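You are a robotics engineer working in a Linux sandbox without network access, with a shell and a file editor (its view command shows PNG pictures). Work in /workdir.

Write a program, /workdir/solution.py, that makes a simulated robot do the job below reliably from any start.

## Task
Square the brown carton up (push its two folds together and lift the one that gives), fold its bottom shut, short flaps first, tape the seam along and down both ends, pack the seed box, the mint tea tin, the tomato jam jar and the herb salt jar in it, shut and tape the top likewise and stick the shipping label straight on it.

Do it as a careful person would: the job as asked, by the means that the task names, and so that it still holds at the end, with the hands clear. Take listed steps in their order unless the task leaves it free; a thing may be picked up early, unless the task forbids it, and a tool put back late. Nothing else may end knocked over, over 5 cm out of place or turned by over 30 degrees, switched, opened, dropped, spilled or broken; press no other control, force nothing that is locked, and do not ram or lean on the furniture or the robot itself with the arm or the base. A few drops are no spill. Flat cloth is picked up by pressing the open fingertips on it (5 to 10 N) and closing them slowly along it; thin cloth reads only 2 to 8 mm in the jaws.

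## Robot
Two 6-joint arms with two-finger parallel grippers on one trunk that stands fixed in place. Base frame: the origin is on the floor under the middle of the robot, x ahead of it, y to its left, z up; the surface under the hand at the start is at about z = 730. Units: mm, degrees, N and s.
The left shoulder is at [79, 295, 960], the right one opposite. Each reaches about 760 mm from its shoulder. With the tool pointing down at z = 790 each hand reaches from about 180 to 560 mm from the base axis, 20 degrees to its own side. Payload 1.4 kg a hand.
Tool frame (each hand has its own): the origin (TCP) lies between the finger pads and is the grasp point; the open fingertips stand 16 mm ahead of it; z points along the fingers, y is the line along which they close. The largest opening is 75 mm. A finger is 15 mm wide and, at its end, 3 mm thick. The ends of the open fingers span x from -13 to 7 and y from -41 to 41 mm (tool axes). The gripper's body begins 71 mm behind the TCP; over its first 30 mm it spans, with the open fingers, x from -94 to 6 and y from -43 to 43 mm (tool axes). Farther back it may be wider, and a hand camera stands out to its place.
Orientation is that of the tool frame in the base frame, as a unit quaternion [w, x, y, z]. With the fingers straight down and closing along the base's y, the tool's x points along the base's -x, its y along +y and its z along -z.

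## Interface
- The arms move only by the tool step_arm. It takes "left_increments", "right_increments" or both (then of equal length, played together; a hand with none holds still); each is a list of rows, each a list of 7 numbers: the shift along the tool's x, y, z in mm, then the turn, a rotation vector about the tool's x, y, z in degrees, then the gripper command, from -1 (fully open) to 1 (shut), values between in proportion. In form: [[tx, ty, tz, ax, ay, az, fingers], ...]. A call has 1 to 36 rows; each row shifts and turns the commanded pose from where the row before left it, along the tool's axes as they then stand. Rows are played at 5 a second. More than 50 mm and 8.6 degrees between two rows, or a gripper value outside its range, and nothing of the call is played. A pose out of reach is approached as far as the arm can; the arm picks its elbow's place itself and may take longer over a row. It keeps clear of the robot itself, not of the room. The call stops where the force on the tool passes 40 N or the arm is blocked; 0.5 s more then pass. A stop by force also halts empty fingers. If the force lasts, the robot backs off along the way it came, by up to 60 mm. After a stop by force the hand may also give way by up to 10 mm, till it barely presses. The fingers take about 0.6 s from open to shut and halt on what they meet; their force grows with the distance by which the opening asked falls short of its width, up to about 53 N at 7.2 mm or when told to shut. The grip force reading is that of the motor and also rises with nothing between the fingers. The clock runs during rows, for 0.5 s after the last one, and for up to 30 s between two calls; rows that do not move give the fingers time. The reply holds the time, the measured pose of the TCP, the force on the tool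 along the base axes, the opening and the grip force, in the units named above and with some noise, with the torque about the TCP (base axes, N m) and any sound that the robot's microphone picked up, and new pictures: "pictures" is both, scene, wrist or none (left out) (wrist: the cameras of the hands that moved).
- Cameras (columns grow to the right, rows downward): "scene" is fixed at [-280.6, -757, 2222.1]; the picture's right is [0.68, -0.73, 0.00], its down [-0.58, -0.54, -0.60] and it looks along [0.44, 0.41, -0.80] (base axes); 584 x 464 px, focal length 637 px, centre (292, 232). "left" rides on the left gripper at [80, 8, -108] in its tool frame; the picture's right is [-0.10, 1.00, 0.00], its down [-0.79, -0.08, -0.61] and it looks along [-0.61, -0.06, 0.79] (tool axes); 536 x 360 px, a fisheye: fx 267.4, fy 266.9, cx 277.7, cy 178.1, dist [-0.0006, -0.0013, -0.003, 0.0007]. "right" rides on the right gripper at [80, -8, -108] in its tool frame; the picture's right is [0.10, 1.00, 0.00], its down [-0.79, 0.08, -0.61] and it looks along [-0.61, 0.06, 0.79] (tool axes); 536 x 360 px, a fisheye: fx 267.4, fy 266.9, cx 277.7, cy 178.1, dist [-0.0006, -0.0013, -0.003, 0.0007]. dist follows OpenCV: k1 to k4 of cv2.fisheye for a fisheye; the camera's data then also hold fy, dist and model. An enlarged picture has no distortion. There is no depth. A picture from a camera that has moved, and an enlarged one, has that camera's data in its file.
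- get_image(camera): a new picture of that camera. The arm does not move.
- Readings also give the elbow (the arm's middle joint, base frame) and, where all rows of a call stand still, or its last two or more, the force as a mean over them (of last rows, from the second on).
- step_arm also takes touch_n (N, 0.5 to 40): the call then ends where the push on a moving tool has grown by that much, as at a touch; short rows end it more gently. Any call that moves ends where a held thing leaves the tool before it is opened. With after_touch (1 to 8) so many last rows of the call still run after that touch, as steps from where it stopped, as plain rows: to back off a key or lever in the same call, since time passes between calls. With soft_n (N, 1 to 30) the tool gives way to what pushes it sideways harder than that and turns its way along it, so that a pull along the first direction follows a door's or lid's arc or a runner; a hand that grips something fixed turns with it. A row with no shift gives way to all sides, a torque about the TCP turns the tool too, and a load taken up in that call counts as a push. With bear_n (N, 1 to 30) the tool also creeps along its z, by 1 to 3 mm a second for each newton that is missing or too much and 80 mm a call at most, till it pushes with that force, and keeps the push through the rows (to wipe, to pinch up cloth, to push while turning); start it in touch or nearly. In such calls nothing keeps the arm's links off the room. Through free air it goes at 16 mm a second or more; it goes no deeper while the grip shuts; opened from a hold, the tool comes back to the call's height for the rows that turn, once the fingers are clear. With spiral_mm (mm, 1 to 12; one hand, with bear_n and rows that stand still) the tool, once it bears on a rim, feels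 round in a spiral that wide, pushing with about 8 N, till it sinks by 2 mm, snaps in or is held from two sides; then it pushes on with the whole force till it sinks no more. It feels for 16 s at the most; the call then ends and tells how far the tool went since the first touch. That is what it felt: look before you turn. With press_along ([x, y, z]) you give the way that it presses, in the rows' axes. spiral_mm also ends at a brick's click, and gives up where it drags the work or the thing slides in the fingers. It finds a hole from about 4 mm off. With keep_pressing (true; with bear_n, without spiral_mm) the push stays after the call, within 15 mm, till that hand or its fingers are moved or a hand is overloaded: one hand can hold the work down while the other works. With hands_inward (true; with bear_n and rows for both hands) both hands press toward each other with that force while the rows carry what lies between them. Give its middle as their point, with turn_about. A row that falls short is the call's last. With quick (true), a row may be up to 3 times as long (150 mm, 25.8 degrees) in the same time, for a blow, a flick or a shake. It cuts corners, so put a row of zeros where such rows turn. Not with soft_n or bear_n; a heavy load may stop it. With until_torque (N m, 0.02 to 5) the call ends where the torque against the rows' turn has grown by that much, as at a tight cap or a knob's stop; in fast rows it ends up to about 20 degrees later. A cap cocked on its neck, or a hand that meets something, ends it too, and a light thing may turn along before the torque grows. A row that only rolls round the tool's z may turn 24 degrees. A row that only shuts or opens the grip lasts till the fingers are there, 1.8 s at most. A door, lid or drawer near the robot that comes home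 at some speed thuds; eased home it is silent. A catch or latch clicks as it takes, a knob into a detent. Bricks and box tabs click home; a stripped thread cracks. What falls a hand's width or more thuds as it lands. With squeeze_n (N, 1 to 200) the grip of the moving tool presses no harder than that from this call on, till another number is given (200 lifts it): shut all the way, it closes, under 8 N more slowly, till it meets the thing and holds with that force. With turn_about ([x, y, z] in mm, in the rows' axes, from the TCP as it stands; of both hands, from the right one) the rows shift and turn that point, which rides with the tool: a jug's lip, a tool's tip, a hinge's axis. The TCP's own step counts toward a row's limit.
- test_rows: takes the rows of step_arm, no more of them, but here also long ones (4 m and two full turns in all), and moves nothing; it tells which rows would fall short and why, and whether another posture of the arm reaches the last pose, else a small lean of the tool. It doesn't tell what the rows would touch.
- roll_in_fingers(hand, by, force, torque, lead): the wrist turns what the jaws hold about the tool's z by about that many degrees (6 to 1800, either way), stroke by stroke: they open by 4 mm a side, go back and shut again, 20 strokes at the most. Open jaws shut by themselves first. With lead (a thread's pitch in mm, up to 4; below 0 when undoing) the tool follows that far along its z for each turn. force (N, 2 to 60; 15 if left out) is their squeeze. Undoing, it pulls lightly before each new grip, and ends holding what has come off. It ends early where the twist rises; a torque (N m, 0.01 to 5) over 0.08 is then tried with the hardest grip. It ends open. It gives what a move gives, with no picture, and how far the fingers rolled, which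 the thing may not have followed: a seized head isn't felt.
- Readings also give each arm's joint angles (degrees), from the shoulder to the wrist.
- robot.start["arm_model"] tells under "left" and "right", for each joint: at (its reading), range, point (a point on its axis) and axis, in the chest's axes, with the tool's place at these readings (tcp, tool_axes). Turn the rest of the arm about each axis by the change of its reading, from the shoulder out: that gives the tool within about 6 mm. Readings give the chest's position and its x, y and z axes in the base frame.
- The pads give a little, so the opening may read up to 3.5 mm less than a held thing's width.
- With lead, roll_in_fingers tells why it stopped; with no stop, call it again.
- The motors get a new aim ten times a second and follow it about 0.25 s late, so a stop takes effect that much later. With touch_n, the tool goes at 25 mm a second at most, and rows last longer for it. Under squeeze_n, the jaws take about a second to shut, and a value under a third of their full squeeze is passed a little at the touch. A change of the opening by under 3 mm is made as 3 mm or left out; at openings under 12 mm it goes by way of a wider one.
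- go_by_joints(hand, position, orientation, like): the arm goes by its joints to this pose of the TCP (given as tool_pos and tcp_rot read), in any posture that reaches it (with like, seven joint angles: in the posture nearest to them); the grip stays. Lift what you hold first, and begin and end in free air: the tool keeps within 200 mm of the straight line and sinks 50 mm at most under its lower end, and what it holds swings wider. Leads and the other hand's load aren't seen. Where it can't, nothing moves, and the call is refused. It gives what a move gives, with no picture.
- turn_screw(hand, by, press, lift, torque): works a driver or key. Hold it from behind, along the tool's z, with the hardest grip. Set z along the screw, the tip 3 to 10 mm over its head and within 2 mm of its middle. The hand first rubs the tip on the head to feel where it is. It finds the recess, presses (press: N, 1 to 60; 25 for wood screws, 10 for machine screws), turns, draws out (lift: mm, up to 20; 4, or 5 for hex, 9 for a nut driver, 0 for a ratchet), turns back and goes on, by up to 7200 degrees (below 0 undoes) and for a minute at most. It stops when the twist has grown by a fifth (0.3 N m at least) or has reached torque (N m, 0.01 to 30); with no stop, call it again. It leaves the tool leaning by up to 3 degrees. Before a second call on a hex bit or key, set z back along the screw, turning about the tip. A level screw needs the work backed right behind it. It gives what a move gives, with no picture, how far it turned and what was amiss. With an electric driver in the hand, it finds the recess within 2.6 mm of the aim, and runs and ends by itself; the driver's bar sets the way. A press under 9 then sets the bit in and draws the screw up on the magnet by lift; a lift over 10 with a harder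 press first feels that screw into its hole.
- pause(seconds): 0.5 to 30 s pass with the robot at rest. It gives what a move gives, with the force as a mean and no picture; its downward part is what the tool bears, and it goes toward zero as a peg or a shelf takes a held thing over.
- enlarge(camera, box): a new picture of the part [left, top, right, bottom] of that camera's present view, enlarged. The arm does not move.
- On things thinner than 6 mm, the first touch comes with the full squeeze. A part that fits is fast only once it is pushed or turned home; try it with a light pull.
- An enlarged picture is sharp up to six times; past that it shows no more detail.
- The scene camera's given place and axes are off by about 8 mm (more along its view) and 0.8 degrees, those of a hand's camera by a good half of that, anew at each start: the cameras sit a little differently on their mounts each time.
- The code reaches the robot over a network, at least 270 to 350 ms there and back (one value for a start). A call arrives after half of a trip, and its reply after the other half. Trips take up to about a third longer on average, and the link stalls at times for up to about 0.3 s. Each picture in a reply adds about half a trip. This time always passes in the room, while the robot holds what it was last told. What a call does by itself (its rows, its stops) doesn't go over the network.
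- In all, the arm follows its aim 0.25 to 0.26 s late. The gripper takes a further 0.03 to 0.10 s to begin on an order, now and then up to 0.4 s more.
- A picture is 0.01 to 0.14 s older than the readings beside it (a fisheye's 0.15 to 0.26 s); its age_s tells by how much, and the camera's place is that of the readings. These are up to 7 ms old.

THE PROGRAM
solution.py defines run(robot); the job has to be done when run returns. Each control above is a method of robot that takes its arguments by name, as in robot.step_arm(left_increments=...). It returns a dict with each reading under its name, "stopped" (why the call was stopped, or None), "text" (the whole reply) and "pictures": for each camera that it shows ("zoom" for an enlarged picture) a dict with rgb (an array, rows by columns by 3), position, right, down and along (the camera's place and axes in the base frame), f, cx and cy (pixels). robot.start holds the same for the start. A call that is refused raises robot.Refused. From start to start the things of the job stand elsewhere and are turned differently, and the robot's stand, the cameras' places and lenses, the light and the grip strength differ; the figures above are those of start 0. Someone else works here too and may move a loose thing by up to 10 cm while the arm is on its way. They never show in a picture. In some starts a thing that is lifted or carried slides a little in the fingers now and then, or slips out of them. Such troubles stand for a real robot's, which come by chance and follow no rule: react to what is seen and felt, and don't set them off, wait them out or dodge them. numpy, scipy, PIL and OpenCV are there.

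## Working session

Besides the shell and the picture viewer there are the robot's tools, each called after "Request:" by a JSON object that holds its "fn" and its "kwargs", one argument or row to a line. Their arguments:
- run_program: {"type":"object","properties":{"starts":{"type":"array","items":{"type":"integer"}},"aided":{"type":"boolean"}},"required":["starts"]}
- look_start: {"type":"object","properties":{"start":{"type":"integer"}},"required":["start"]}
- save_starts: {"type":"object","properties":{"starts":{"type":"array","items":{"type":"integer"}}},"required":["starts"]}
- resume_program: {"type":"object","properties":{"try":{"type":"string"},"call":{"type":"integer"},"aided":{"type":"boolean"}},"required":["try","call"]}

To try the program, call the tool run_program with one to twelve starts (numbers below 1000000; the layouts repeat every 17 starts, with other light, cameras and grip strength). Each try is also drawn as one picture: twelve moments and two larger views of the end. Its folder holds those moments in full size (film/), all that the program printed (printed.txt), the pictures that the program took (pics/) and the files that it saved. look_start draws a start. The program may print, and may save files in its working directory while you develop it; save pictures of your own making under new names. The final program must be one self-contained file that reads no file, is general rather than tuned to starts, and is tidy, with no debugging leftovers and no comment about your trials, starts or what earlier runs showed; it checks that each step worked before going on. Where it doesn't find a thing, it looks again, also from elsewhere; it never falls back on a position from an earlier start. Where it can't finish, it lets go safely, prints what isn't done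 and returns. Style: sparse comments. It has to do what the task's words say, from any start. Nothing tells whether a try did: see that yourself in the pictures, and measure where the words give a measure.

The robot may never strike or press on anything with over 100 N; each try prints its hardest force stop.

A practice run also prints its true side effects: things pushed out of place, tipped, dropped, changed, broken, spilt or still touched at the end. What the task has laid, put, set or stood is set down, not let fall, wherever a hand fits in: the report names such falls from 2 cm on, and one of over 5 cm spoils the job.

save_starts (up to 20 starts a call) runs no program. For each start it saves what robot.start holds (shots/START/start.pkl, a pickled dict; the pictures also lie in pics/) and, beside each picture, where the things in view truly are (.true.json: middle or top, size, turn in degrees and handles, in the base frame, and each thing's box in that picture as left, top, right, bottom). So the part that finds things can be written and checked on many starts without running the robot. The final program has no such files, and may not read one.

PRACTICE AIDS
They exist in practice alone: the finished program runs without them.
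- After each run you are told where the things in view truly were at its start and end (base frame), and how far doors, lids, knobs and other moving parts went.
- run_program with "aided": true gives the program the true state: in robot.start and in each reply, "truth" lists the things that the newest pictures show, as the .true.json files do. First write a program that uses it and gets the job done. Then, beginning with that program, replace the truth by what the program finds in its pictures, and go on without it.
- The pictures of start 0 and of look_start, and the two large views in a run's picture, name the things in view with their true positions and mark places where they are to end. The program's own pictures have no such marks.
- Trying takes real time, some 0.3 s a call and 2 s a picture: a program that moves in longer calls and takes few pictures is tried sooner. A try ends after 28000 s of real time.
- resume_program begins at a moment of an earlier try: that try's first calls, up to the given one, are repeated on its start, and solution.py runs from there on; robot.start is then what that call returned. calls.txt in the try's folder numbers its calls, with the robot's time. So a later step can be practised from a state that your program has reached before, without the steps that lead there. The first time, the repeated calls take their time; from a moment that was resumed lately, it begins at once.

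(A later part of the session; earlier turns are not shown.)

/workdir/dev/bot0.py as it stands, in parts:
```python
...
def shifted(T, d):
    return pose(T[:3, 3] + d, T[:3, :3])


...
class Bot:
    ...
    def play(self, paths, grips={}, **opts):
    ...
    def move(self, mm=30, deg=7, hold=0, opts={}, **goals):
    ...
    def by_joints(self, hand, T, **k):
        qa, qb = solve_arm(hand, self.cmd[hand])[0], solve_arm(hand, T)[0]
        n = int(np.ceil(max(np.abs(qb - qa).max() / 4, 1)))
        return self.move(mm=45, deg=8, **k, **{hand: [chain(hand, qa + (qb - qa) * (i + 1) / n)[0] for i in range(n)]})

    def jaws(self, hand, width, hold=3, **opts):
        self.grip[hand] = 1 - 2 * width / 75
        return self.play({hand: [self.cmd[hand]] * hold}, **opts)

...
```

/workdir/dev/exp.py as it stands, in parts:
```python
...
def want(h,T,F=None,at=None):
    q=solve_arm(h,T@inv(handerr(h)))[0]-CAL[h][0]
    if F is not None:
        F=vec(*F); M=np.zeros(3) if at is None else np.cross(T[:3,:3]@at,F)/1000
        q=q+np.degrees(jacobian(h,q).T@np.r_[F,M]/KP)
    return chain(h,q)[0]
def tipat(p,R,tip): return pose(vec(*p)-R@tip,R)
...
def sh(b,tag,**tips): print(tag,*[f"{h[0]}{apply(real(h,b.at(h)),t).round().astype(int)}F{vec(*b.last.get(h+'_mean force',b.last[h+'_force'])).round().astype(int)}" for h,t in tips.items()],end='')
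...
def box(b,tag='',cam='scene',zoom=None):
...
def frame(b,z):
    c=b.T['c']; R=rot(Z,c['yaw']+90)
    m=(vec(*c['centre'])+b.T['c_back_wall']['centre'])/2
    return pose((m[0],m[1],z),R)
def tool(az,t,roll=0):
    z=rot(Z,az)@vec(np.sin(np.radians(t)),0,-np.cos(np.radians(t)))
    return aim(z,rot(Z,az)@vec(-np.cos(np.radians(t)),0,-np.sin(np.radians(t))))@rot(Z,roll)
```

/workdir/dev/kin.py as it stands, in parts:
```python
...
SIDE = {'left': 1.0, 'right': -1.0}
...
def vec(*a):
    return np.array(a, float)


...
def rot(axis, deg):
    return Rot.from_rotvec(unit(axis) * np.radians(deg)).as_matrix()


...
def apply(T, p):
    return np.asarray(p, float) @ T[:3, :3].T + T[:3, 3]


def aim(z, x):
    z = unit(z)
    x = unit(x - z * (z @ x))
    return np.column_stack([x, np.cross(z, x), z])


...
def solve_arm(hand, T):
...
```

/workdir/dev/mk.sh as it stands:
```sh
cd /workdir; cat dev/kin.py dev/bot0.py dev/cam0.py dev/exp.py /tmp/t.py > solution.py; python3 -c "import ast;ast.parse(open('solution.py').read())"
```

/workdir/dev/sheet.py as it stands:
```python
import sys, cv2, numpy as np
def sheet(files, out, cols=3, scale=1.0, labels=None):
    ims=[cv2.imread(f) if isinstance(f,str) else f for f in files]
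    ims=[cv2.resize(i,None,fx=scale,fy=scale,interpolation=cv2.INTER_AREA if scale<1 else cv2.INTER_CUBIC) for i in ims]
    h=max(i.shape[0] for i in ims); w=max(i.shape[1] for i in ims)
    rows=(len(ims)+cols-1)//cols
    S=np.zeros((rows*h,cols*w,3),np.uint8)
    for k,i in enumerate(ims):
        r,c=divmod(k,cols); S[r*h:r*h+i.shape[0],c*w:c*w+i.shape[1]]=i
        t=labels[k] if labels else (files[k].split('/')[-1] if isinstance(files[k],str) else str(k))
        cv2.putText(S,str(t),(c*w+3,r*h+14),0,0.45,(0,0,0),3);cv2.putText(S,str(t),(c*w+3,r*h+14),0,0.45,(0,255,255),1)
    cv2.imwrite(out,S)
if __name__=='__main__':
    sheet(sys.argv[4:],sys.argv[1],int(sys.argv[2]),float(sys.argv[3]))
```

Request:
{"fn": "resume_program", "kwargs": {
  "try": "runs/038_start4",
  "call": 76,
  "aided": true
}}

```text
start 4: the program ran to its end; ended at 356 s after 28 calls; force stops 0; side effects: none; picture: runs/041_start4/film.png
truly, at the start (base frame, mm): brown carton middle [410.0, -137.0, 732.0], turned -90.0 degrees; seed box middle [415.0, 60.0, 745.0], turned -82.0 degrees; brown carton inside top [365.0, -137.0, 813.0], turned -90.0 degrees; mint tea tin middle [280.0, 249.0, 762.0], turned 134.0 degrees; tomato jam jar middle [281.0, 71.0, 761.0], turned -89.0 degrees; herb salt jar middle [371.0, 170.0, 759.0], turned 123.0 degrees; shipping label middle [545.0, 128.0, 805.0], turned -90.0 degrees; brown carton left bottom flap middle [323.0, -102.0, 738.0], turned to 0.0 degrees (shut 90.0, open 0.0); brown carton front bottom flap middle [319.0, -137.0, 732.0], turned to 0.0 degrees (shut 90.0, open 0.0); brown carton left wall middle [410.0, -102.0, 738.0], turned to 2.0 degrees (shut 90.0, open 0.0); brown carton back bottom flap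 middle [319.0, -297.0, 741.0], turned to 0.0 degrees (shut 90.0, open 0.0); brown carton left top flap middle [497.0, -102.0, 738.0], turned to 0.0 degrees (shut 90.0, open 0.0); brown carton back wall middle [410.0, -297.0, 741.0], turned to 178.0 degrees (shut 90.0, open 0.0); brown carton front top flap middle [501.0, -137.0, 732.0], turned to 0.0 degrees (shut 90.0, open 0.0); brown carton right bottom flap middle [323.0, -332.0, 735.0], turned to -0.0 degrees (shut 90.0, open 0.0); brown carton right wall middle [410.0, -332.0, 735.0], turned to 2.0 degrees (shut 90.0, open 0.0)
truly, at the end (base frame, mm): brown carton middle [327.0, -167.0, 861.0], turned -83.0 degrees; brown carton inside top [408.0, -158.0, 906.0], turned -83.0 degrees; mint tea tin middle [280.0, 249.0, 762.0], turned 134.0 degrees; tomato jam jar middle [281.0, 71.0, 761.0], turned -89.0 degrees; herb salt jar middle [371.0, 170.0, 759.0], turned 123.0 degrees; shipping label middle [545.0, 128.0, 805.0], turned -90.0 degrees; brown carton left bottom flap middle [397.0, -85.0, 915.0], turned to 80.0 degrees (shut 90.0, open 0.0); brown carton right bottom flap middle [419.0, -237.0, 915.0], turned to 80.1 degrees (shut 90.0, open 0.0); brown carton front bottom flap middle [326.0, -167.0, 953.0], turned to -1.2 degrees (shut 90.0, open 0.0); brown carton left wall middle [394.0, -45.0, 861.0], turned to 87.6 degrees (shut 90.0, open 0.0); brown carton right wall middle [422.0, -277.0, 861.0], turned to 87.6 degrees (shut 90.0, open 0.0); brown carton back bottom flap middle [493.0, -154.0, 953.0], turned to -5.2 degrees (shut 90.0, open 0.0); brown carton back wall middle [490.0, -154.0, 861.0], turned to 92.4 degrees (shut 90.0, open 0.0); brown carton left top flap middle [394.0, -45.0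, 774.0], turned to 0.0 degrees (shut 90.0, open 0.0); brown carton right top flap middle [422.0, -277.0, 774.0], turned to 0.2 degrees (shut 90.0, open 0.0); brown carton front top flap middle [327.0, -167.0, 770.0], turned to 0.5 degrees (shut 90.0, open 0.0)
truly, parts that move: brown carton left bottom flap turns from 90 (shut) to 0 (open) degrees: 0 at the start, 0 to 132.1 on the way, 80 at the end; brown carton front bottom flap turns from 90 (shut) to 0 (open) degrees: 0 at the start, -1.5 to 0 on the way, -1.2 at the end; brown carton left wall turns from 90 (shut) to 0 (open) degrees: 2 at the start, 2 to 87.6 on the way, 87.6 at the end; brown carton back bottom flap turns from 90 (shut) to 0 (open) degrees: 0 at the start, -5.5 to 0 on the way, -5.2 at the end; brown carton left top flap turns from 90 (shut) to 0 (open) degrees: 0 at the start, 0 to 0 on the way, 0 at the end; brown carton back wall turns from 90 (shut) to 0 (open) degrees: 178 at the start, 92.4 to 178 on the way, 92.4 at the end; brown carton front top flap turns from 90 (shut) to 0 (open) degrees: 0 at the start, 0 to 0.7 on the way, 0.5 at the end; brown carton right bottom flap turns from 90 (shut) to 0 (open) degrees: -0 at the start, -0 to 132.4 on the way, 80.1 at the end
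resumed 132.2 132.2
  bw=93 [ 490 -154  861] ax[0.0, 0.0, 1.0] c[ 327 -167  861]y-83 bb=-6 lb=43 rb=45
[ 408.5 -160.5  907.5]
118 l[ 403 -103  894]F[0 0 4] r[ 412 -219  890]F[-1  1  3]  bw=92 [ 490 -155  861] ax[0.0, 0.0, 1.0] c[ 327 -168  861]y-83 bb=-6 lb=106 rb=107
rel l[404 -95 942]F[ 0 -1 -1] r[ 415 -228  942]F[ 0  0 -1]  bw=92 [ 490 -155  861] ax[0.0, 0.0, 1.0] c[ 327 -168  861]y-83 bb=-6 lb=63 rb=64
118 l[ 403 -102  891]F[1 0 3] r[ 413 -220  888]F[-1  1  2]  bw=92 [ 490 -154  861] ax[0.0, 0.0, 1.0] c[ 327 -167  861]y-83 bb=-5 lb=107 rb=107
rel l[404 -95 942]F[ 0 -1 -1] r[ 416 -228  942]F[ 1  0 -1]  bw=92 [ 490 -154  861] ax[0.0, 0.0, 1.0] c[ 327 -167  861]y-83 bb=-5 lb=64 rb=64
118 l[ 404 -101  891]F[1 0 3] r[ 413 -219  889]F[-1  1  2]  bw=92 [ 490 -154  861] ax[0.0, 0.0, 1.0] c[ 327 -167  861]y-83 bb=-5 lb=108 rb=108
rel l[404 -95 941]F[ 0  0 -2] r[ 414 -228  941]F[ 0  0 -1]  bw=92 [ 490 -154  861] ax[0.0, 0.0, 1.0] c[ 327 -167  861]y-83 bb=-5 lb=64 rb=64
150 l[406 -87 875]F[ 0 -1  3] r[ 416 -237  870]F[0 2 3]  bw=92 [ 490 -154  861] ax[0.0, 0.0, 1.0] c[ 327 -167  861]y-83 bb=-5 lb=131 rb=132
rel l[404 -95 942]F[ 0  0 -2] r[ 415 -227  941]F[ 0  0 -1]  bw=92 [ 490 -154  861] ax[0.0, 0.0, 1.0] c[ 327 -167  861]y-83 bb=-5 lb=79 rb=80
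150 l[404 -84 873]F[ 0 -1  3] r[ 414 -238  869]F[-2  2  2]  bw=92 [ 490 -154  861] ax[0.0, 0.0, 1.0] c[ 327 -167  861]y-83 bb=-5 lb=132 rb=132
rel l[404 -95 941]F[ 0  0 -2] r[ 416 -228  941]F[ 0  0 -1]  bw=92 [ 490 -154  861] ax[0.0, 0.0, 1.0] c[ 327 -167  861]y-83 bb=-5 lb=80 rb=80
```

```bash
cd /workdir
cat >> dev/exp.py <<'EOF'
def short_pose(C,h,a,r=62,up=0):
    s=SIDE[h]; A=np.radians(a); t=np.interp(a,[0,60,90,135,160],[44,44,42,36,30]); r=np.interp(a,[90,135],[r,r-12])
    n=vec(0,s*np.cos(A),np.sin(A))
    R=rot(n,4 if s>0 else np.interp(a,[0,60],[12,4]))@rot(X,-s*t)@aim(-Z,s*Y)
    tip=min((vec(-8,0,16),vec(7,0,16)),key=lambda v:(R@v)@n)
    p=vec(0,s*115,up-3.5)+r*vec(0,-s*np.sin(A),np.cos(A))+3.5*n
    return want(h,tipat(apply(C,p),C[:3,:3]@R,tip))
EOF
cat > /tmp/t.py <<'EOF'
FROM='038_start4'
def main(b):
    box(b)
    C=frame(b,911); C[:3,:3]=rot(Z,5); tip=vec(4,0,16)
    def go(*A,hold=2,**k): b.move(mm=12,deg=5,hold=hold,**{h:[short_pose(C,h,a,**k) for a in A] for h in SIDE})
    def s(tag): sh(b,tag,left=tip,right=tip);box(b,zoom=[150,60,420,330])
    go(30,60,90,115);go(80,50,hold=0)
    b.grip['left']=b.grip['right']=1
    def Q(a,r=62,up=0,y=80):
        A=np.radians(a); n=vec(-np.cos(A),0,np.sin(A))
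        p=vec(-80,y,up)+r*vec(np.sin(A),0,np.cos(A))+np.interp(a,[0,90],[7,4])*n
        return want('left',tipat(apply(C,p),C[:3,:3]@tool(-58,55),tip))
    def I(z,t=42,F=None):
        return want('right',tipat(apply(C,(28,0,z)),C[:3,:3]@tool(88,t,180),vec(-52,0,-22)),F,vec(-52,0,-22))
    b.move(**{h:shifted(b.cmd[h],vec(0,SIDE[h]*20,70)) for h in SIDE})
    b.move(left=Q(-15,up=45))
    b.by_joints('right',I(110))
    b.move(left=Q(-15),right=I(50),hold=1);s('I50')
    for z in (15,0,-8): b.move(right=I(z),mm=8,hold=2);s(z)
    for A in ((0,15),(30,45)): b.move(left=[Q(a) for a in A],mm=8,hold=2);s(A)
    b.move(right=I(110),mm=15,hold=0)
    b.move(left=[Q(a) for a in (60,75,90)],mm=8,hold=2);s(90)
EOF
sh dev/mk.sh; python3 dev/dry.py 038_start4 76
```

```text
IK! right (array([  -5.5,   22.9,   67.2,   99.2,   47.6, -113.7]), np.float64(-11.237538616193746))
IK! right (array([  -5.2,   22.9,   67.5,   98.7,   47.6, -109.7]), np.float64(-10.695573835612223)) | IK problems: 2
```

```bash
cd /workdir; cat > /tmp/s.py <<'EOF'
exec(open('dev/kin.py').read());exec(open('dev/exp.py').read())
for c in ((408,-160),(380,-235),(450,-80)):
  for az in (70,80,90,100):
    print(c,az,[solve_arm('right',tipat((c[0]+28,c[1],911+z),tool(az,42,180),vec(-52,0,-22)))[0].round() for z in (0,100)])
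EOF
python3 /tmp/s.py
```

```text
(408, -160) 70 [array([  9.,  17., 115.,  24.,  54., 127.]), array([  9.,  11.,  99.,  46.,  54., 127.])]
(408, -160) 80 [array([  8.,  22., 108.,  35.,  50., 114.]), array([  8.,  16.,  92.,  56.,  50., 114.])]
(408, -160) 90 [array([  7.,  27., 100.,  46.,  48., 100.]), array([  7.,  22.,  84.,  68.,  48., 100.])]
(408, -160) 100 [array([ 7., 32., 91., 59., 48., 86.]), array([ 7., 28., 74., 80., 48., 86.])]
(380, -235) 70 [array([ -4.,  13., 120.,  33.,  50., 112.]), array([ -4.,   6., 104.,  56.,  50., 112.])]
(380, -235) 80 [array([ -4.,  18., 113.,  44.,  48.,  98.]), array([-4., 12., 96., 66., 48., 98.])]
(380, -235) 90 [array([ -4.,  23., 105.,  55.,  48.,  84.]), array([-4., 18., 89., 77., 48., 84.])]
(380, -235) 100 [array([-4., 29., 97., 66., 49., 72.]), array([-4., 24., 81., 87., 49., 72.])]
(450, -80) 70 [array([ 19.,  28., 100.,  22.,  59., 138.]), array([ 19.,  23.,  85.,  43.,  59., 138.])]
(450, -80) 80 [array([ 18.,  32.,  93.,  32.,  54., 126.]), array([ 18.,  28.,  77.,  53.,  54., 126.])]
(450, -80) 90 [array([ 17.,  37.,  85.,  44.,  50., 113.]), array([ 17.,  34.,  66.,  65.,  50., 113.])]
(450, -80) 100 [array([17., 43., 74., 57., 48., 99.]), array([17., 42., 53., 79., 48., 99.])]
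```

```bash
cd /workdir; python3 - <<'EOF'
s=open('/tmp/t.py').read()
s=s.replace("""    b.move(**{h:shifted(b.cmd[h],vec(0,SIDE[h]*20,70)) for h in SIDE})
""","""    b.move(left=shifted(b.cmd['left'],vec(0,20,70)),right=tipat(apply(C,(0,-110,115)),tool(72,42),tip))
""")
open('/tmp/t.py','w').write(s)
EOF
sh dev/mk.sh; python3 dev/dry.py 038_start4 76
```

```text
 | IK problems: 0
```

Request:
{"fn": "resume_program", "kwargs": {
  "try": "runs/038_start4",
  "call": 76,
  "aided": true
}}

```text
start 4: the program ran to its end; ended at 173 s after 22 calls; force stops 0; side effects: parcel front bottom is still touched; picture: runs/042_start4/film.png
truly, at the start (base frame, mm): brown carton middle [410.0, -137.0, 732.0], turned -90.0 degrees; seed box middle [415.0, 60.0, 745.0], turned -82.0 degrees; brown carton inside top [365.0, -137.0, 813.0], turned -90.0 degrees; mint tea tin middle [280.0, 249.0, 762.0], turned 134.0 degrees; tomato jam jar middle [281.0, 71.0, 761.0], turned -89.0 degrees; herb salt jar middle [371.0, 170.0, 759.0], turned 123.0 degrees; shipping label middle [545.0, 128.0, 805.0], turned -90.0 degrees; brown carton left bottom flap middle [323.0, -102.0, 738.0], turned to 0.0 degrees (shut 90.0, open 0.0); brown carton front bottom flap middle [319.0, -137.0, 732.0], turned to 0.0 degrees (shut 90.0, open 0.0); brown carton left wall middle [410.0, -102.0, 738.0], turned to 2.0 degrees (shut 90.0, open 0.0); brown carton back bottom flap middle [319.0, -297.0, 741.0], turned to 0.0 degrees (shut 90.0, open 0.0); brown carton left top flap middle [497.0, -102.0, 738.0], turned to 0.0 degrees (shut 90.0, open 0.0); brown carton back wall middle [410.0, -297.0, 741.0], turned to 178.0 degrees (shut 90.0, open 0.0); brown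 carton front top flap middle [501.0, -137.0, 732.0], turned to 0.0 degrees (shut 90.0, open 0.0); brown carton right bottom flap middle [323.0, -332.0, 735.0], turned to -0.0 degrees (shut 90.0, open 0.0); brown carton right wall middle [410.0, -332.0, 735.0], turned to 2.0 degrees (shut 90.0, open 0.0)
truly, at the end (base frame, mm): brown carton middle [373.0, -152.0, 861.0], turned -98.0 degrees; seed box middle [415.0, 60.0, 745.0], turned -82.0 degrees; mint tea tin middle [280.0, 249.0, 762.0], turned 134.0 degrees; tomato jam jar middle [281.0, 71.0, 761.0], turned -89.0 degrees; herb salt jar middle [371.0, 170.0, 759.0], turned 123.0 degrees; shipping label middle [545.0, 128.0, 805.0], turned -90.0 degrees; brown carton front bottom flap middle [374.0, -152.0, 953.0], turned to 1.5 degrees (shut 90.0, open 0.0); brown carton left bottom flap middle [467.0, -77.0, 933.0], turned to 52.3 degrees (shut 90.0, open 0.0); brown carton left wall middle [470.0, -45.0, 861.0], turned to 91.7 degrees (shut 90.0, open 0.0); brown carton back bottom flap middle [540.0, -170.0, 953.0], turned to -5.4 degrees (shut 90.0, open 0.0); brown carton right bottom flap middle [442.0, -243.0, 931.0], turned to 55.2 degrees (shut 90.0, open 0.0); brown carton front top flap middle [373.0, -152.0, 770.0], turned to -0.8 degrees (shut 90.0, open 0.0); brown carton left top flap middle [470.0, -45.0, 774.0], turned to 0.0 degrees (shut 90.0, open 0.0); brown carton back wall middle [536.0, -169.0, 861.0], turned to 88.3 degrees (shut 90.0, open 0.0); brown carton right wall middle [439.0, -276.0, 861.0], turned to 91.7 degrees (shut 90.0, open 0.0); brown carton back top flap middle [534.0, -169.0, 770.0], turned to 2.1 degrees (shut 90.0, open 0.0)
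truly, parts that move: brown carton left bottom flap turns from 90 (shut) to 0 (open) degrees: 0 at the start, 0 to 101.1 on the way, 52.3 at the end; brown carton front bottom flap turns from 90 (shut) to 0 (open) degrees: 0 at the start, -1.5 to 4.8 on the way, 1.5 at the end; brown carton left wall turns from 90 (shut) to 0 (open) degrees: 2 at the start, 2 to 92.3 on the way, 91.7 at the end; brown carton back bottom flap turns from 90 (shut) to 0 (open) degrees: 0 at the start, -5.5 to 0 on the way, -5.4 at the end; brown carton left top flap turns from 90 (shut) to 0 (open) degrees: 0 at the start, 0 to 0 on the way, 0 at the end; brown carton back wall turns from 90 (shut) to 0 (open) degrees: 178 at the start, 87.7 to 178 on the way, 88.3 at the end; brown carton front top flap turns from 90 (shut) to 0 (open) degrees: 0 at the start, -0.8 to 0.7 on the way, -0.8 at the end; brown carton right bottom flap turns from 90 (shut) to 0 (open) degrees: -0 at the start, -0 to 103 on the way, 55.2 at the end
resumed 132.2 132.2
  bw=93 [ 490 -154  861] ax[0.0, 0.0, 1.0] c[ 327 -167  861]y-83 bb=-6 lb=43 rb=45
I50 l[297 -89 969]F[ 0 -1  2] r[433 -91 971]F[-2  0  2]  bw=93 [ 491 -155  861] ax[0.0, 0.0, 1.0] c[ 327 -168  861]y-83 bb=-6 lb=52 rb=55
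15 l[297 -89 969]F[0 0 1] r[432 -89 941]F[-1 -1  4]  bw=93 [ 491 -155  861] ax[0.0, 0.0, 1.0] c[ 328 -170  861]y-82 bb=-6 lb=70 rb=78
0 l[297 -89 969]F[0 0 1] r[432 -90 925]F[-1 -1  5]  bw=92 [ 491 -154  861] ax[0.0, 0.0, 1.0] c[ 328 -170  861]y-82 bb=-6 lb=82 rb=91
-8 l[297 -89 968]F[0 0 0] r[432 -89 918]F[-1 -1  6]  bw=92 [ 491 -154  861] ax[0.0, 0.0, 1.0] c[ 328 -170  861]y-82 bb=-6 lb=88 rb=97
(0, 15) l[329 -87 973]F[-3  2 -1] r[434 -89 918]F[0 0 5]  bw=92 [ 495 -154  861] ax[0.0, 0.0, 1.0] c[ 332 -169  861]y-83 bb=-6 bt=2 fb=3 lb=88 rb=97
(30, 45) l[355 -84 956]F[-4  3  1] r[436 -88 919]F[0 0 5]  bw=88 [ 511 -159  861] ax[0.0, 0.0, 1.0] c[ 348 -163  861]y-91 bb=-6 bt=2 fb=5 lb=87 rb=97
90 l[382 -81 915]F[0 0 1] r[ 434  -89 1030]F[ 0  0 -1]  bw=88 [ 536 -169  861] ax[0.0, 0.0, 1.0] c[ 373 -152  861]y-98 bb=-5 lb=52 rb=55
```

```bash
cd /workdir; python3 dev/sheet.py dev/v/a.png 3 0.6 $(ls runs/042_start4/pics/*zoom*.png | tail -6)
```

```text
(no output)
```

View /workdir/dev/v/a.png

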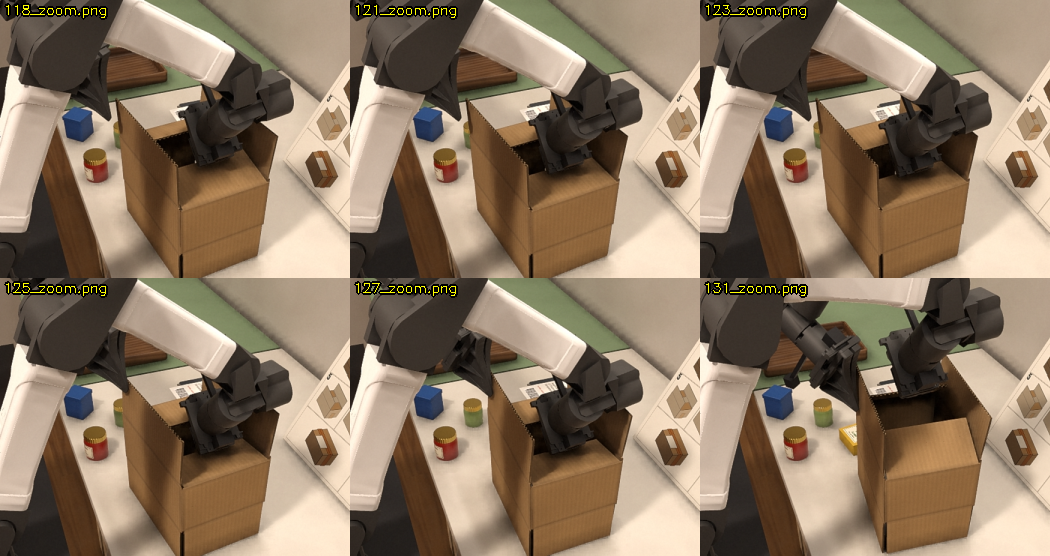

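```bash
cd /workdir
cat > /tmp/t.py <<'EOF'
FROM='038_start4'
def main(b):
    box(b)
    C=frame(b,911); C7=C.copy(); C[:3,:3]=rot(Z,5); tip=vec(4,0,16)
    def go(*A,hold=2,**k): b.move(mm=12,deg=5,hold=hold,**{h:[short_pose(C,h,a,**k) for a in A] for h in SIDE})
    def s(tag): sh(b,tag,left=tip,right=tip);box(b,zoom=[150,60,420,330])
    go(30,60,90,115);go(80,50,hold=0)
    C=C7
    b.grip['left']=-0.6; b.grip['right']=1
    def K(a,back=0,F=None,roll=None,w=0,r=47):
        roll=a if roll is None else roll
        R=C[:3,:3]@rot(Y,-roll)@tool(-90,58)
        p=apply(C,vec(80,72,0)+rot(Y,-a)@vec(3.5 if w else 1.75,0,r))
        return want('left',shifted(tipat(p,R,vec(7,w/2,16)),-R[:,2]*back),F)
    def Q(a,r=62,up=0,F=None):
        A=np.radians(a); n=vec(-np.cos(A),0,np.sin(A))
        p=vec(-80,np.interp(a,[30,90],[5,-40]),up)+r*vec(np.sin(A),0,np.cos(A))+np.interp(a,[0,90],[7,4])*n
        return want('right',tipat(apply(C,p),C[:3,:3]@tool(50,52),tip),F,tip)
    def I(z,t=39,F=None):
        return want('right',tipat(apply(C,(-24,0,z)),C[:3,:3]@tool(88,t,180),vec(-52,0,-22)),F,vec(-52,0,-22))
    b.move(left=shifted(b.cmd['left'],vec(0,50,70)),right=tipat(apply(C,(0,-110,115)),tool(72,42),tip))
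    b.move(left=K(-4,70))
    b.by_joints('right',I(110))
    b.move(left=K(-4),right=I(50),mm=15,hold=1)
    b.jaws('left',0,hold=4);s('pinch')
    b.move(right=I(-8),left=K(0),mm=10,hold=2);s('iron')
    b.move(left=[K(a) for a in (10,20,30,45)],mm=8,deg=4,hold=2);s(45)
    b.move(right=[I(40),shifted(I(115),vec(-30,-30,0))],mm=15,hold=0);s('off')
    b.by_joints('right',Q(-20,up=60))
    b.move(right=[Q(a) for a in (-20,0,15,30,45)],mm=10,hold=2);s('f45')
    b.move(right=[Q(a) for a in (60,75,90)]+[Q(90,F=(0,0,-14))],mm=10,hold=2);s('f90')
    ws=[0,8,16,26,36,48,60,62,62,62,62]; As=[45,45,48,52,58,64,70,77,84,90,90]; Rs=[45,42,37,31,25,19,12,6,2,0,0]
    b.play({'left':[K(a,roll=r,w=w) for a,r,w in zip(As,Rs,ws)]},grips={'left':[1-2*w/75 for w in ws[1:]]})
    b.move(left=K(90,roll=0,w=62,F=(0,0,-18)),mm=5,hold=2);s('hold')
    b.move(right=Q(90,up=60),hold=1);s('free')
EOF
sh dev/mk.sh; python3 dev/dry.py 038_start4 76
```

```text
 | IK problems: 0
```

Request:
{"fn": "resume_program", "kwargs": {
  "try": "runs/038_start4",
  "call": 76,
  "aided": true
}}

```text
start 4: the program ran to its end; ended at 192 s after 26 calls; force stops 0; side effects: parcel left bottom is still touched; parcel back bottom is still touched; parcel front bottom is still touched; picture: runs/043_start4/film.png
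truly, at the start (base frame, mm): brown carton middle [410.0, -137.0, 732.0], turned -90.0 degrees; seed box middle [415.0, 60.0, 745.0], turned -82.0 degrees; brown carton inside top [365.0, -137.0, 813.0], turned -90.0 degrees; mint tea tin middle [280.0, 249.0, 762.0], turned 134.0 degrees; tomato jam jar middle [281.0, 71.0, 761.0], turned -89.0 degrees; herb salt jar middle [371.0, 170.0, 759.0], turned 123.0 degrees; shipping label middle [545.0, 128.0, 805.0], turned -90.0 degrees; brown carton left bottom flap middle [323.0, -102.0, 738.0], turned to 0.0 degrees (shut 90.0, open 0.0); brown carton front bottom flap middle [319.0, -137.0, 732.0], turned to 0.0 degrees (shut 90.0, open 0.0); brown carton left wall middle [410.0, -102.0, 738.0], turned to 2.0 degrees (shut 90.0, open 0.0); brown carton back bottom flap middle [319.0, -297.0, 741.0], turned to 0.0 degrees (shut 90.0, open 0.0); brown carton left top flap middle [497.0, -102.0, 738.0], turned to 0.0 degrees (shut 90.0, open 0.0); brown carton back wall middle [410.0, -297.0, 741.0], turned to 178.0 degrees (shut 90.0, open 0.0); brown carton front top flap middle [501.0, -137.0, 732.0], turned to 0.0 degrees (shut 90.0, open 0.0); brown carton right bottom flap middle [323.0, -332.0, 735.0], turned to -0.0 degrees (shut 90.0, open 0.0); brown carton right wall middle [410.0, -332.0, 735.0], turned to 2.0 degrees (shut 90.0, open 0.0)
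truly, at the end (base frame, mm): brown carton middle [383.0, -179.0, 861.0], turned -57.0 degrees; brown carton inside top [451.0, -134.0, 906.0], turned -57.0 degrees; mint tea tin middle [280.0, 249.0, 762.0], turned 134.0 degrees; tomato jam jar middle [281.0, 71.0, 761.0], turned -89.0 degrees; herb salt jar middle [371.0, 170.0, 759.0], turned 123.0 degrees; shipping label middle [545.0, 128.0, 805.0], turned -90.0 degrees; brown carton left bottom flap middle [410.0, -74.0, 908.0], turned to 90.2 degrees (shut 90.0, open 0.0); brown carton front bottom flap middle [385.0, -178.0, 953.0], turned to 3.2 degrees (shut 90.0, open 0.0); brown carton left wall middle [389.0, -39.0, 861.0], turned to 87.6 degrees (shut 90.0, open 0.0); brown carton back bottom flap middle [489.0, -117.0, 912.0], turned to 90.3 degrees (shut 90.0, open 0.0); brown carton right bottom flap middle [496.0, -200.0, 908.0], turned to 90.0 degrees (shut 90.0, open 0.0); brown carton back wall middle [523.0, -94.0, 861.0], turned to 92.4 degrees (shut 90.0, open 0.0); brown carton left top flap middle [389.0, -39.0, 774.0], turned to 0.0 degrees (shut 90.0, open 0.0); brown carton right wall middle [517.0, -234.0, 861.0], turned to 87.6 degrees (shut 90.0, open 0.0); brown carton front top flap middle [382.0, -179.0, 770.0], turned to -0.7 degrees (shut 90.0, open 0.0); brown carton back top flap middle [521.0, -96.0, 770.0], turned to 3.7 degrees (shut 90.0, open 0.0)
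truly, parts that move: brown carton left bottom flap turns from 90 (shut) to 0 (open) degrees: 0 at the start, 0 to 101.1 on the way, 90.2 at the end; brown carton front bottom flap turns from 90 (shut) to 0 (open) degrees: 0 at the start, -1.5 to 12.4 on the way, 3.2 at the end; brown carton left wall turns from 90 (shut) to 0 (open) degrees: 2 at the start, 2 to 88.3 on the way, 87.6 at the end; brown carton back bottom flap turns from 90 (shut) to 0 (open) degrees: 0 at the start, -5.5 to 90.3 on the way, 90.3 at the end; brown carton left top flap turns from 90 (shut) to 0 (open) degrees: 0 at the start, 0 to 0 on the way, 0 at the end; brown carton back wall turns from 90 (shut) to 0 (open) degrees: 178 at the start, 91.7 to 178 on the way, 92.4 at the end; brown carton front top flap turns from 90 (shut) to 0 (open) degrees: 0 at the start, -2.7 to 1.2 on the way, -0.7 at the end; brown carton right bottom flap turns from 90 (shut) to 0 (open) degrees: -0 at the start, -0 to 102.7 on the way, 90 at the end
resumed 132.2 132.2
  bw=93 [ 490 -154  861] ax[0.0, 0.0, 1.0] c[ 327 -167  861]y-83 bb=-6 lb=43 rb=45
pinch l[483 -80 962]F[-2  1  0] r[379 -96 969]F[-1  0  1]  bw=93 [ 483 -155  862] ax[0.0, 0.0, 1.0] c[ 320 -166  862]y-83 bb=-3 lb=52 rb=53
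iron l[480 -81 962]F[4 1 3] r[377 -95 914]F[-1 -2  6]  bw=92 [ 483 -154  861] ax[0.0, 0.0, 1.0] c[ 320 -167  861]y-83 lb=93 rb=97
45 l[444 -85 946]F[1 4 3] r[378 -95 914]F[-1 -1  7]  bw=92 [ 484 -154  861] ax[0.0, 0.0, 1.0] c[ 321 -167  861]y-83 bb=44 lb=93 rb=97
off l[444 -86 946]F[0 0 2] r[ 353 -125 1031]F[ 0  0 -1]  bw=92 [ 484 -155  862] ax[0.0, 0.0, 1.0] c[ 321 -168  861]y-83 bb=44 lb=84 rb=89
f45 l[455 -75 949]F[4 1 1] r[ 346 -167  950]F[-8  0  1]  bw=92 [ 506 -137  865] ax[-0.02, -0.01, 1.0] c[ 346 -167  861]y-78 bb=45 fb=8 ft=-2 lb=85 rb=88
f90 l[465 -66 950]F[5 3 0] r[ 367 -198  902]F[-6 -2 11]  bw=92 [ 524 -121  869] ax[-0.05, -0.01, 1.0] c[ 366 -164  861]y-73 bb=45 fb=12 ft=-3 lb=85 rb=88
hold l[408 -84 906]F[ 2  0 10] r[ 375 -211  895]F[-1  0  2]  bw=92 [516 -99 861] ax[0.0, 0.0, 1.0] c[ 373 -179  861]y-59 bb=90 fb=2 lb=90 rb=90
free l[406 -85 906]F[ 0  0 10] r[ 397 -205  971]F[ 0  0 -1]  bw=92 [523 -94 861] ax[0.0, 0.0, 1.0] c[ 383 -179  861]y-57 bb=90 bt=4 fb=3 lb=90 rb=90
```

```bash
cd /workdir; python3 dev/sheet.py dev/v/a.png 4 0.55 $(ls runs/043_start4/pics/*zoom*.png | tail -8)
```

```text
(no output)
```

View /workdir/dev/v/a.png

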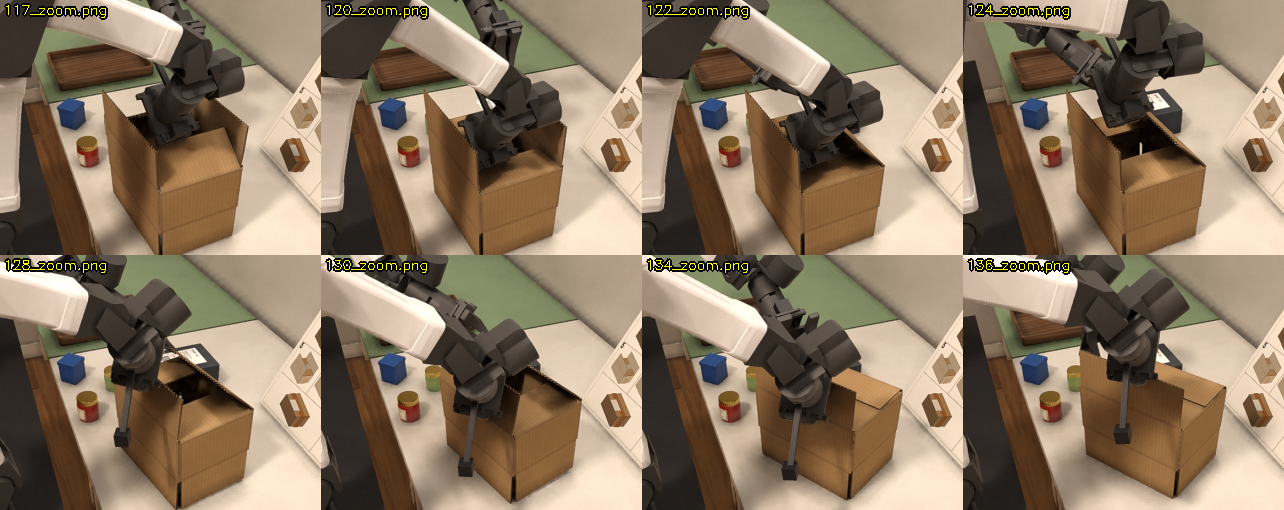

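```bash
cd /workdir
sed -n '88,104p' runs/043_start4/calls.txt | tr '\n' ';'
python3 - <<'EOF'
s=open('/tmp/t.py').read()
s=s.replace("038_start4","043_start4")
i=s.index("    go(30,60,90,115)"); j=s.index("    def K(")
s=s[:i]+"    C=C7\n"+s[j:]
i=s.index("    b.move(left=shifted(b.cmd['left'],vec(0,50,70))")
s=s[:i]+"""    ws=[0,8,16,26,36,44,48,48,44,30,15,0,0]; As=[45,45,48,52,58,64,70,77,84,90,90,90,90]; Rs=[45,42,36,28,20,12,4,-4,-9,-12,-12,-12,-8]
    b.play({'left':[K(a,roll=r,w=w+.01) for a,r,w in zip(As,Rs,ws)]},grips={'left':[1-2*w/75 for w in ws[1:]]})
    b.move(left=K(90,roll=-8,w=.01,F=(-3,0,-22)),mm=5,hold=2);s('pin')
    b.by_joints('right',Q(-20,up=60))
    b.move(right=[Q(a) for a in (-20,0)]+[Q(a,F=(5,0,-4)) for a in (10,20)],mm=8,hold=2);s('f20')
    b.move(right=[Q(a,F=(4,0,-5)) for a in (30,45)],mm=8,hold=2);s('f45')
    b.move(right=[Q(a,F=(2,0,-6)) for a in (60,75)]+[Q(90,F=(0,0,-12))],mm=10,hold=2);s('f90')
    ws=[0,15,30,45,62,62,62,62,62]; Rs=[-8,-10,-10,-10,-10,-7,-3,0,0]
    b.play({'left':[K(90,roll=r,w=w+.01,F=(0,0,-10)) for r,w in zip(Rs,ws)]},grips={'left':[1-2*w/75 for w in ws[1:]]})
    b.move(left=K(90,roll=0,w=62,F=(0,0,-25)),mm=5,hold=2);s('hold')
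    b.move(right=Q(90,up=60),hold=1);s('free')
"""
s=s.replace("np.interp(a,[30,90],[5,-40])","0")
open('/tmp/t.py','w').write(s)
EOF
sh dev/mk.sh
```

```text
88 159.7 s enlarge;89 163.6 s step_arm;90 163.9 s enlarge;91 166.9 s step_arm;92 167.2 s enlarge;93 174.4 s step_arm;94 178.8 s step_arm;95 179.2 s enlarge;96 182.5 s step_arm;97 182.9 s enlarge;98 186.1 s step_arm;99 189.3 s step_arm;100 189.6 s enlarge;101 191.4 s step_arm;102 191.7 s enlarge;
```

```bash
cd /workdir; python3 dev/dry.py 043_start4 91
```

```text
 | IK problems: 0
```

Request:
{"fn": "resume_program", "kwargs": {
  "try": "runs/043_start4",
  "call": 91,
  "aided": true
}}

```text
start 4: the program ran to its end; ended at 201 s after 16 calls; force stops 0; side effects: parcel back is still touched; parcel back bottom is still touched; parcel left bottom is still touched; picture: runs/044_start4/film.png
truly, at the start (base frame, mm): brown carton middle [410.0, -137.0, 732.0], turned -90.0 degrees; seed box middle [415.0, 60.0, 745.0], turned -82.0 degrees; brown carton inside top [365.0, -137.0, 813.0], turned -90.0 degrees; mint tea tin middle [280.0, 249.0, 762.0], turned 134.0 degrees; tomato jam jar middle [281.0, 71.0, 761.0], turned -89.0 degrees; herb salt jar middle [371.0, 170.0, 759.0], turned 123.0 degrees; shipping label middle [545.0, 128.0, 805.0], turned -90.0 degrees; brown carton left bottom flap middle [323.0, -102.0, 738.0], turned to 0.0 degrees (shut 90.0, open 0.0); brown carton front bottom flap middle [319.0, -137.0, 732.0], turned to 0.0 degrees (shut 90.0, open 0.0); brown carton left wall middle [410.0, -102.0, 738.0], turned to 2.0 degrees (shut 90.0, open 0.0); brown carton back bottom flap middle [319.0, -297.0, 741.0], turned to 0.0 degrees (shut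 90.0, open 0.0); brown carton left top flap middle [497.0, -102.0, 738.0], turned to 0.0 degrees (shut 90.0, open 0.0); brown carton back wall middle [410.0, -297.0, 741.0], turned to 178.0 degrees (shut 90.0, open 0.0); brown carton front top flap middle [501.0, -137.0, 732.0], turned to 0.0 degrees (shut 90.0, open 0.0); brown carton right bottom flap middle [323.0, -332.0, 735.0], turned to -0.0 degrees (shut 90.0, open 0.0); brown carton right wall middle [410.0, -332.0, 735.0], turned to 2.0 degrees (shut 90.0, open 0.0)
truly, at the end (base frame, mm): brown carton middle [235.0, -202.0, 861.0], turned -71.0 degrees; brown carton inside top [313.0, -175.0, 906.0], turned -71.0 degrees; mint tea tin middle [280.0, 249.0, 762.0], turned 134.0 degrees; tomato jam jar middle [281.0, 71.0, 761.0], turned -89.0 degrees; herb salt jar middle [371.0, 170.0, 759.0], turned 123.0 degrees; shipping label middle [545.0, 128.0, 805.0], turned -90.0 degrees; brown carton back bottom flap middle [401.0, -161.0, 952.0], turned to -9.7 degrees (shut 90.0, open 0.0); brown carton back wall middle [395.0, -163.0, 861.0], turned to 95.4 degrees (shut 90.0, open 0.0); brown carton right bottom flap middle [343.0, -256.0, 922.0], turned to 70.5 degrees (shut 90.0, open 0.0); brown carton left bottom flap middle [286.0, -107.0, 926.0], turned to 62.9 degrees (shut 90.0, open 0.0); brown carton left wall middle [278.0, -72.0, 861.0], turned to 84.6 degrees (shut 90.0, open 0.0); brown carton front bottom flap middle [231.0, -203.0, 952.0], turned to -6.0 degrees (shut 90.0, open 0.0); brown carton right wall middle [352.0, -293.0, 861.0], turned to 84.6 degrees (shut 90.0, open 0.0); brown carton back top flap middle [399.0, -162.0, 770.0], turned to -7.2 degrees (shut 90.0, open 0.0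); brown carton left top flap middle [278.0, -72.0, 774.0], turned to 0.0 degrees (shut 90.0, open 0.0); brown carton right top flap middle [352.0, -293.0, 774.0], turned to 0.2 degrees (shut 90.0, open 0.0)
truly, parts that move: brown carton left bottom flap turns from 90 (shut) to 0 (open) degrees: 0 at the start, 0 to 101.1 on the way, 62.9 at the end; brown carton front bottom flap turns from 90 (shut) to 0 (open) degrees: 0 at the start, -7.1 to 0 on the way, -6 at the end; brown carton left wall turns from 90 (shut) to 0 (open) degrees: 2 at the start, 2 to 90.4 on the way, 84.6 at the end; brown carton back bottom flap turns from 90 (shut) to 0 (open) degrees: 0 at the start, -11.6 to 43.8 on the way, -9.7 at the end; brown carton left top flap turns from 90 (shut) to 0 (open) degrees: 0 at the start, 0 to 0 on the way, 0 at the end; brown carton back wall turns from 90 (shut) to 0 (open) degrees: 178 at the start, 89.6 to 178 on the way, 95.4 at the end; brown carton front top flap turns from 90 (shut) to 0 (open) degrees: 0 at the start, -0.3 to 3.7 on the way, 3.7 at the end; brown carton right bottom flap turns from 90 (shut) to 0 (open) degrees: -0 at the start, -0 to 102.7 on the way, 70.5 at the end
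resumed 166.9 166.9
  bw=92 [ 484 -155  862] ax[0.0, 0.0, 1.0] c[ 321 -168  861]y-83 bb=44 lb=84 rb=89
pin l[431 -94 921]F[ 0  4 22] r[ 350 -125 1032]F[1 0 0]  bw=92 [ 433 -164  861] ax[0.01, 0.0, 1.0] c[ 270 -175  863]y-84 bb=-3 bt=-2 lb=52 rb=55
f20 l[431 -94 921]F[ 0  3 22] r[ 345 -176  969]F[-2  0 -1]  bw=92 [ 434 -164  861] ax[0.0, 0.0, 1.0] c[ 270 -175  862]y-84 bb=-4 lb=52 rb=55
f45 l[431 -94 921]F[ 0  3 22] r[ 366 -174  953]F[-2  1 -1]  bw=92 [ 434 -164  861] ax[0.0, 0.0, 1.0] c[ 270 -175  862]y-84 bb=-4 lb=52 rb=55
f90 l[431 -94 921]F[-1  3 22] r[ 369 -167  900]F[-1  3  5]  bw=90 [ 434 -164  861] ax[0.0, 0.0, 1.0] c[ 271 -183  861]y-84 bb=-4 fb=-2 lb=52 rb=69
hold l[404 -81 902]F[ 4  2 16] r[ 364 -166  899]F[-4  1  4]  bw=96 [ 399 -162  861] ax[0.0, 0.0, 1.0] c[ 239 -199  861]y-71 bb=-12 bt=-4 fb=-7 ft=4 lb=63 rb=71
free l[400 -82 902]F[ 3  2 15] r[ 388 -165  973]F[ 0  0 -1]  bw=95 [ 395 -163  861] ax[0.0, 0.0, 1.0] c[ 235 -202  861]y-71 bb=-10 bt=-7 fb=-6 lb=63 rb=70
```

```bash
cd /workdir; python3 dev/sheet.py dev/v/a.png 3 0.6 $(ls runs/044_start4/pics/*zoom*.png | tail -6)
```

```text
(no output)
```

View /workdir/dev/v/a.png

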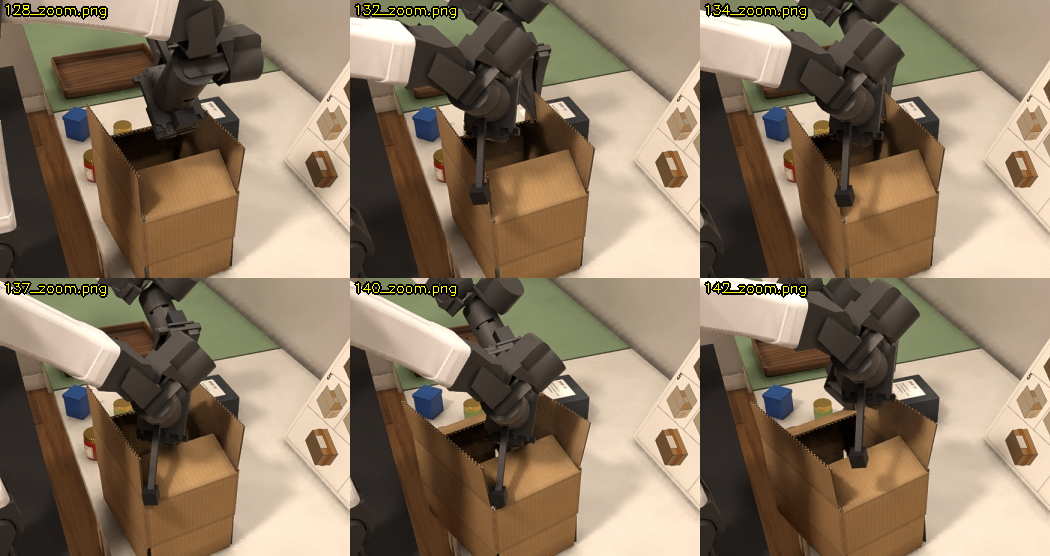

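```bash
cd /workdir
cat > /tmp/t.py <<'EOF'
FROM='038_start4'
def main(b):
    box(b)
    C=frame(b,911); C7=C.copy(); C[:3,:3]=rot(Z,5); tip=vec(4,0,16)
    def go(*A,hold=2,**k): b.move(mm=12,deg=5,hold=hold,**{h:[short_pose(C,h,a,**k) for a in A] for h in SIDE})
    def s(tag): sh(b,tag,left=tip,right=tip);box(b,zoom=[150,60,420,330])
    go(30,60,90,115,hold=0);go(80,50,hold=0)
    C=C7
    b.grip['left']=-0.6; b.grip['right']=1
    def K(a,back=0,F=None,r=47):
        R=C[:3,:3]@rot(Y,-a)@tool(-90,75)
        p=apply(C,vec(80,80,0)+rot(Y,-a)@vec(1.75,0,r))
        return want('left',shifted(tipat(p,R,vec(7,0,16)),-R[:,2]*back),F)
    def Q(a,r=58,up=0,F=None,y=48):
        p=vec(-80,y,up)+rot(Y,a)@vec(-3.5,0,r); c=vec(7,-22,16)
        return want('left',tipat(apply(C,p),C[:3,:3]@tool(-90,58),c),F,c)
    def I(z,t=39,F=None):
        return want('right',tipat(apply(C,(-24,0,z)),C[:3,:3]@tool(88,t,180),vec(-52,0,-22)),F,vec(-52,0,-22))
    def J(z,F=None): return want('right',tipat(apply(C,(28,-15,z)),C[:3,:3]@tool(88,29,180),vec(-8,0,16)),F,vec(-8,0,16))
    b.move(left=shifted(b.cmd['left'],vec(0,60,60)),right=tipat(apply(C,(0,-110,115)),tool(72,42),tip))
    b.move(left=K(-4,70))
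    b.by_joints('right',I(110))
    b.move(left=K(-4),right=I(50),mm=15,hold=1)
    b.jaws('left',0,hold=4)
    b.move(right=I(-8),left=K(0),mm=10,hold=2)
    b.move(left=[K(a) for a in (10,20,30,45)],mm=8,deg=5,hold=1);s(45)
    b.move(right=[I(40),I(85)],mm=15,hold=0)
    b.move(left=[K(a) for a in (55,65,78)],right=[I(85),J(70),J(50)],mm=15,deg=5,hold=1)
    b.move(right=J(13),mm=8,hold=2);s('over')
    b.jaws('left',14,hold=3)
    b.move(left=K(78,60),mm=15)
    b.grip['left']=1-2*44/75
    b.move(right=[J(3.5),J(3.5,(-3,0,-24))],left=[K(78,80),shifted(K(40,80),vec(-60,0,50))],hold=0)
    b.move(left=[Q(-10,up=60,y=120),Q(-10,up=50)],hold=0)
    b.move(left=Q(-10),mm=12,hold=2);s('pin')
    b.move(left=[Q(0)]+[Q(a,F=(6,0,-3)) for a in (10,20)],mm=8,hold=2);s('f20')
    b.move(left=[Q(a,F=(4,0,-5)) for a in (30,45)]+[Q(a,F=(2,0,-6)) for a in (60,75)]+[Q(90,F=(0,0,-12)),Q(90,F=(0,0,-25))],mm=8,hold=2);s('f90')
    b.move(right=J(60),hold=1);s('free')
EOF
sh dev/mk.sh; python3 dev/dry.py 038_start4 76
```

```text
 | IK problems: 0
```

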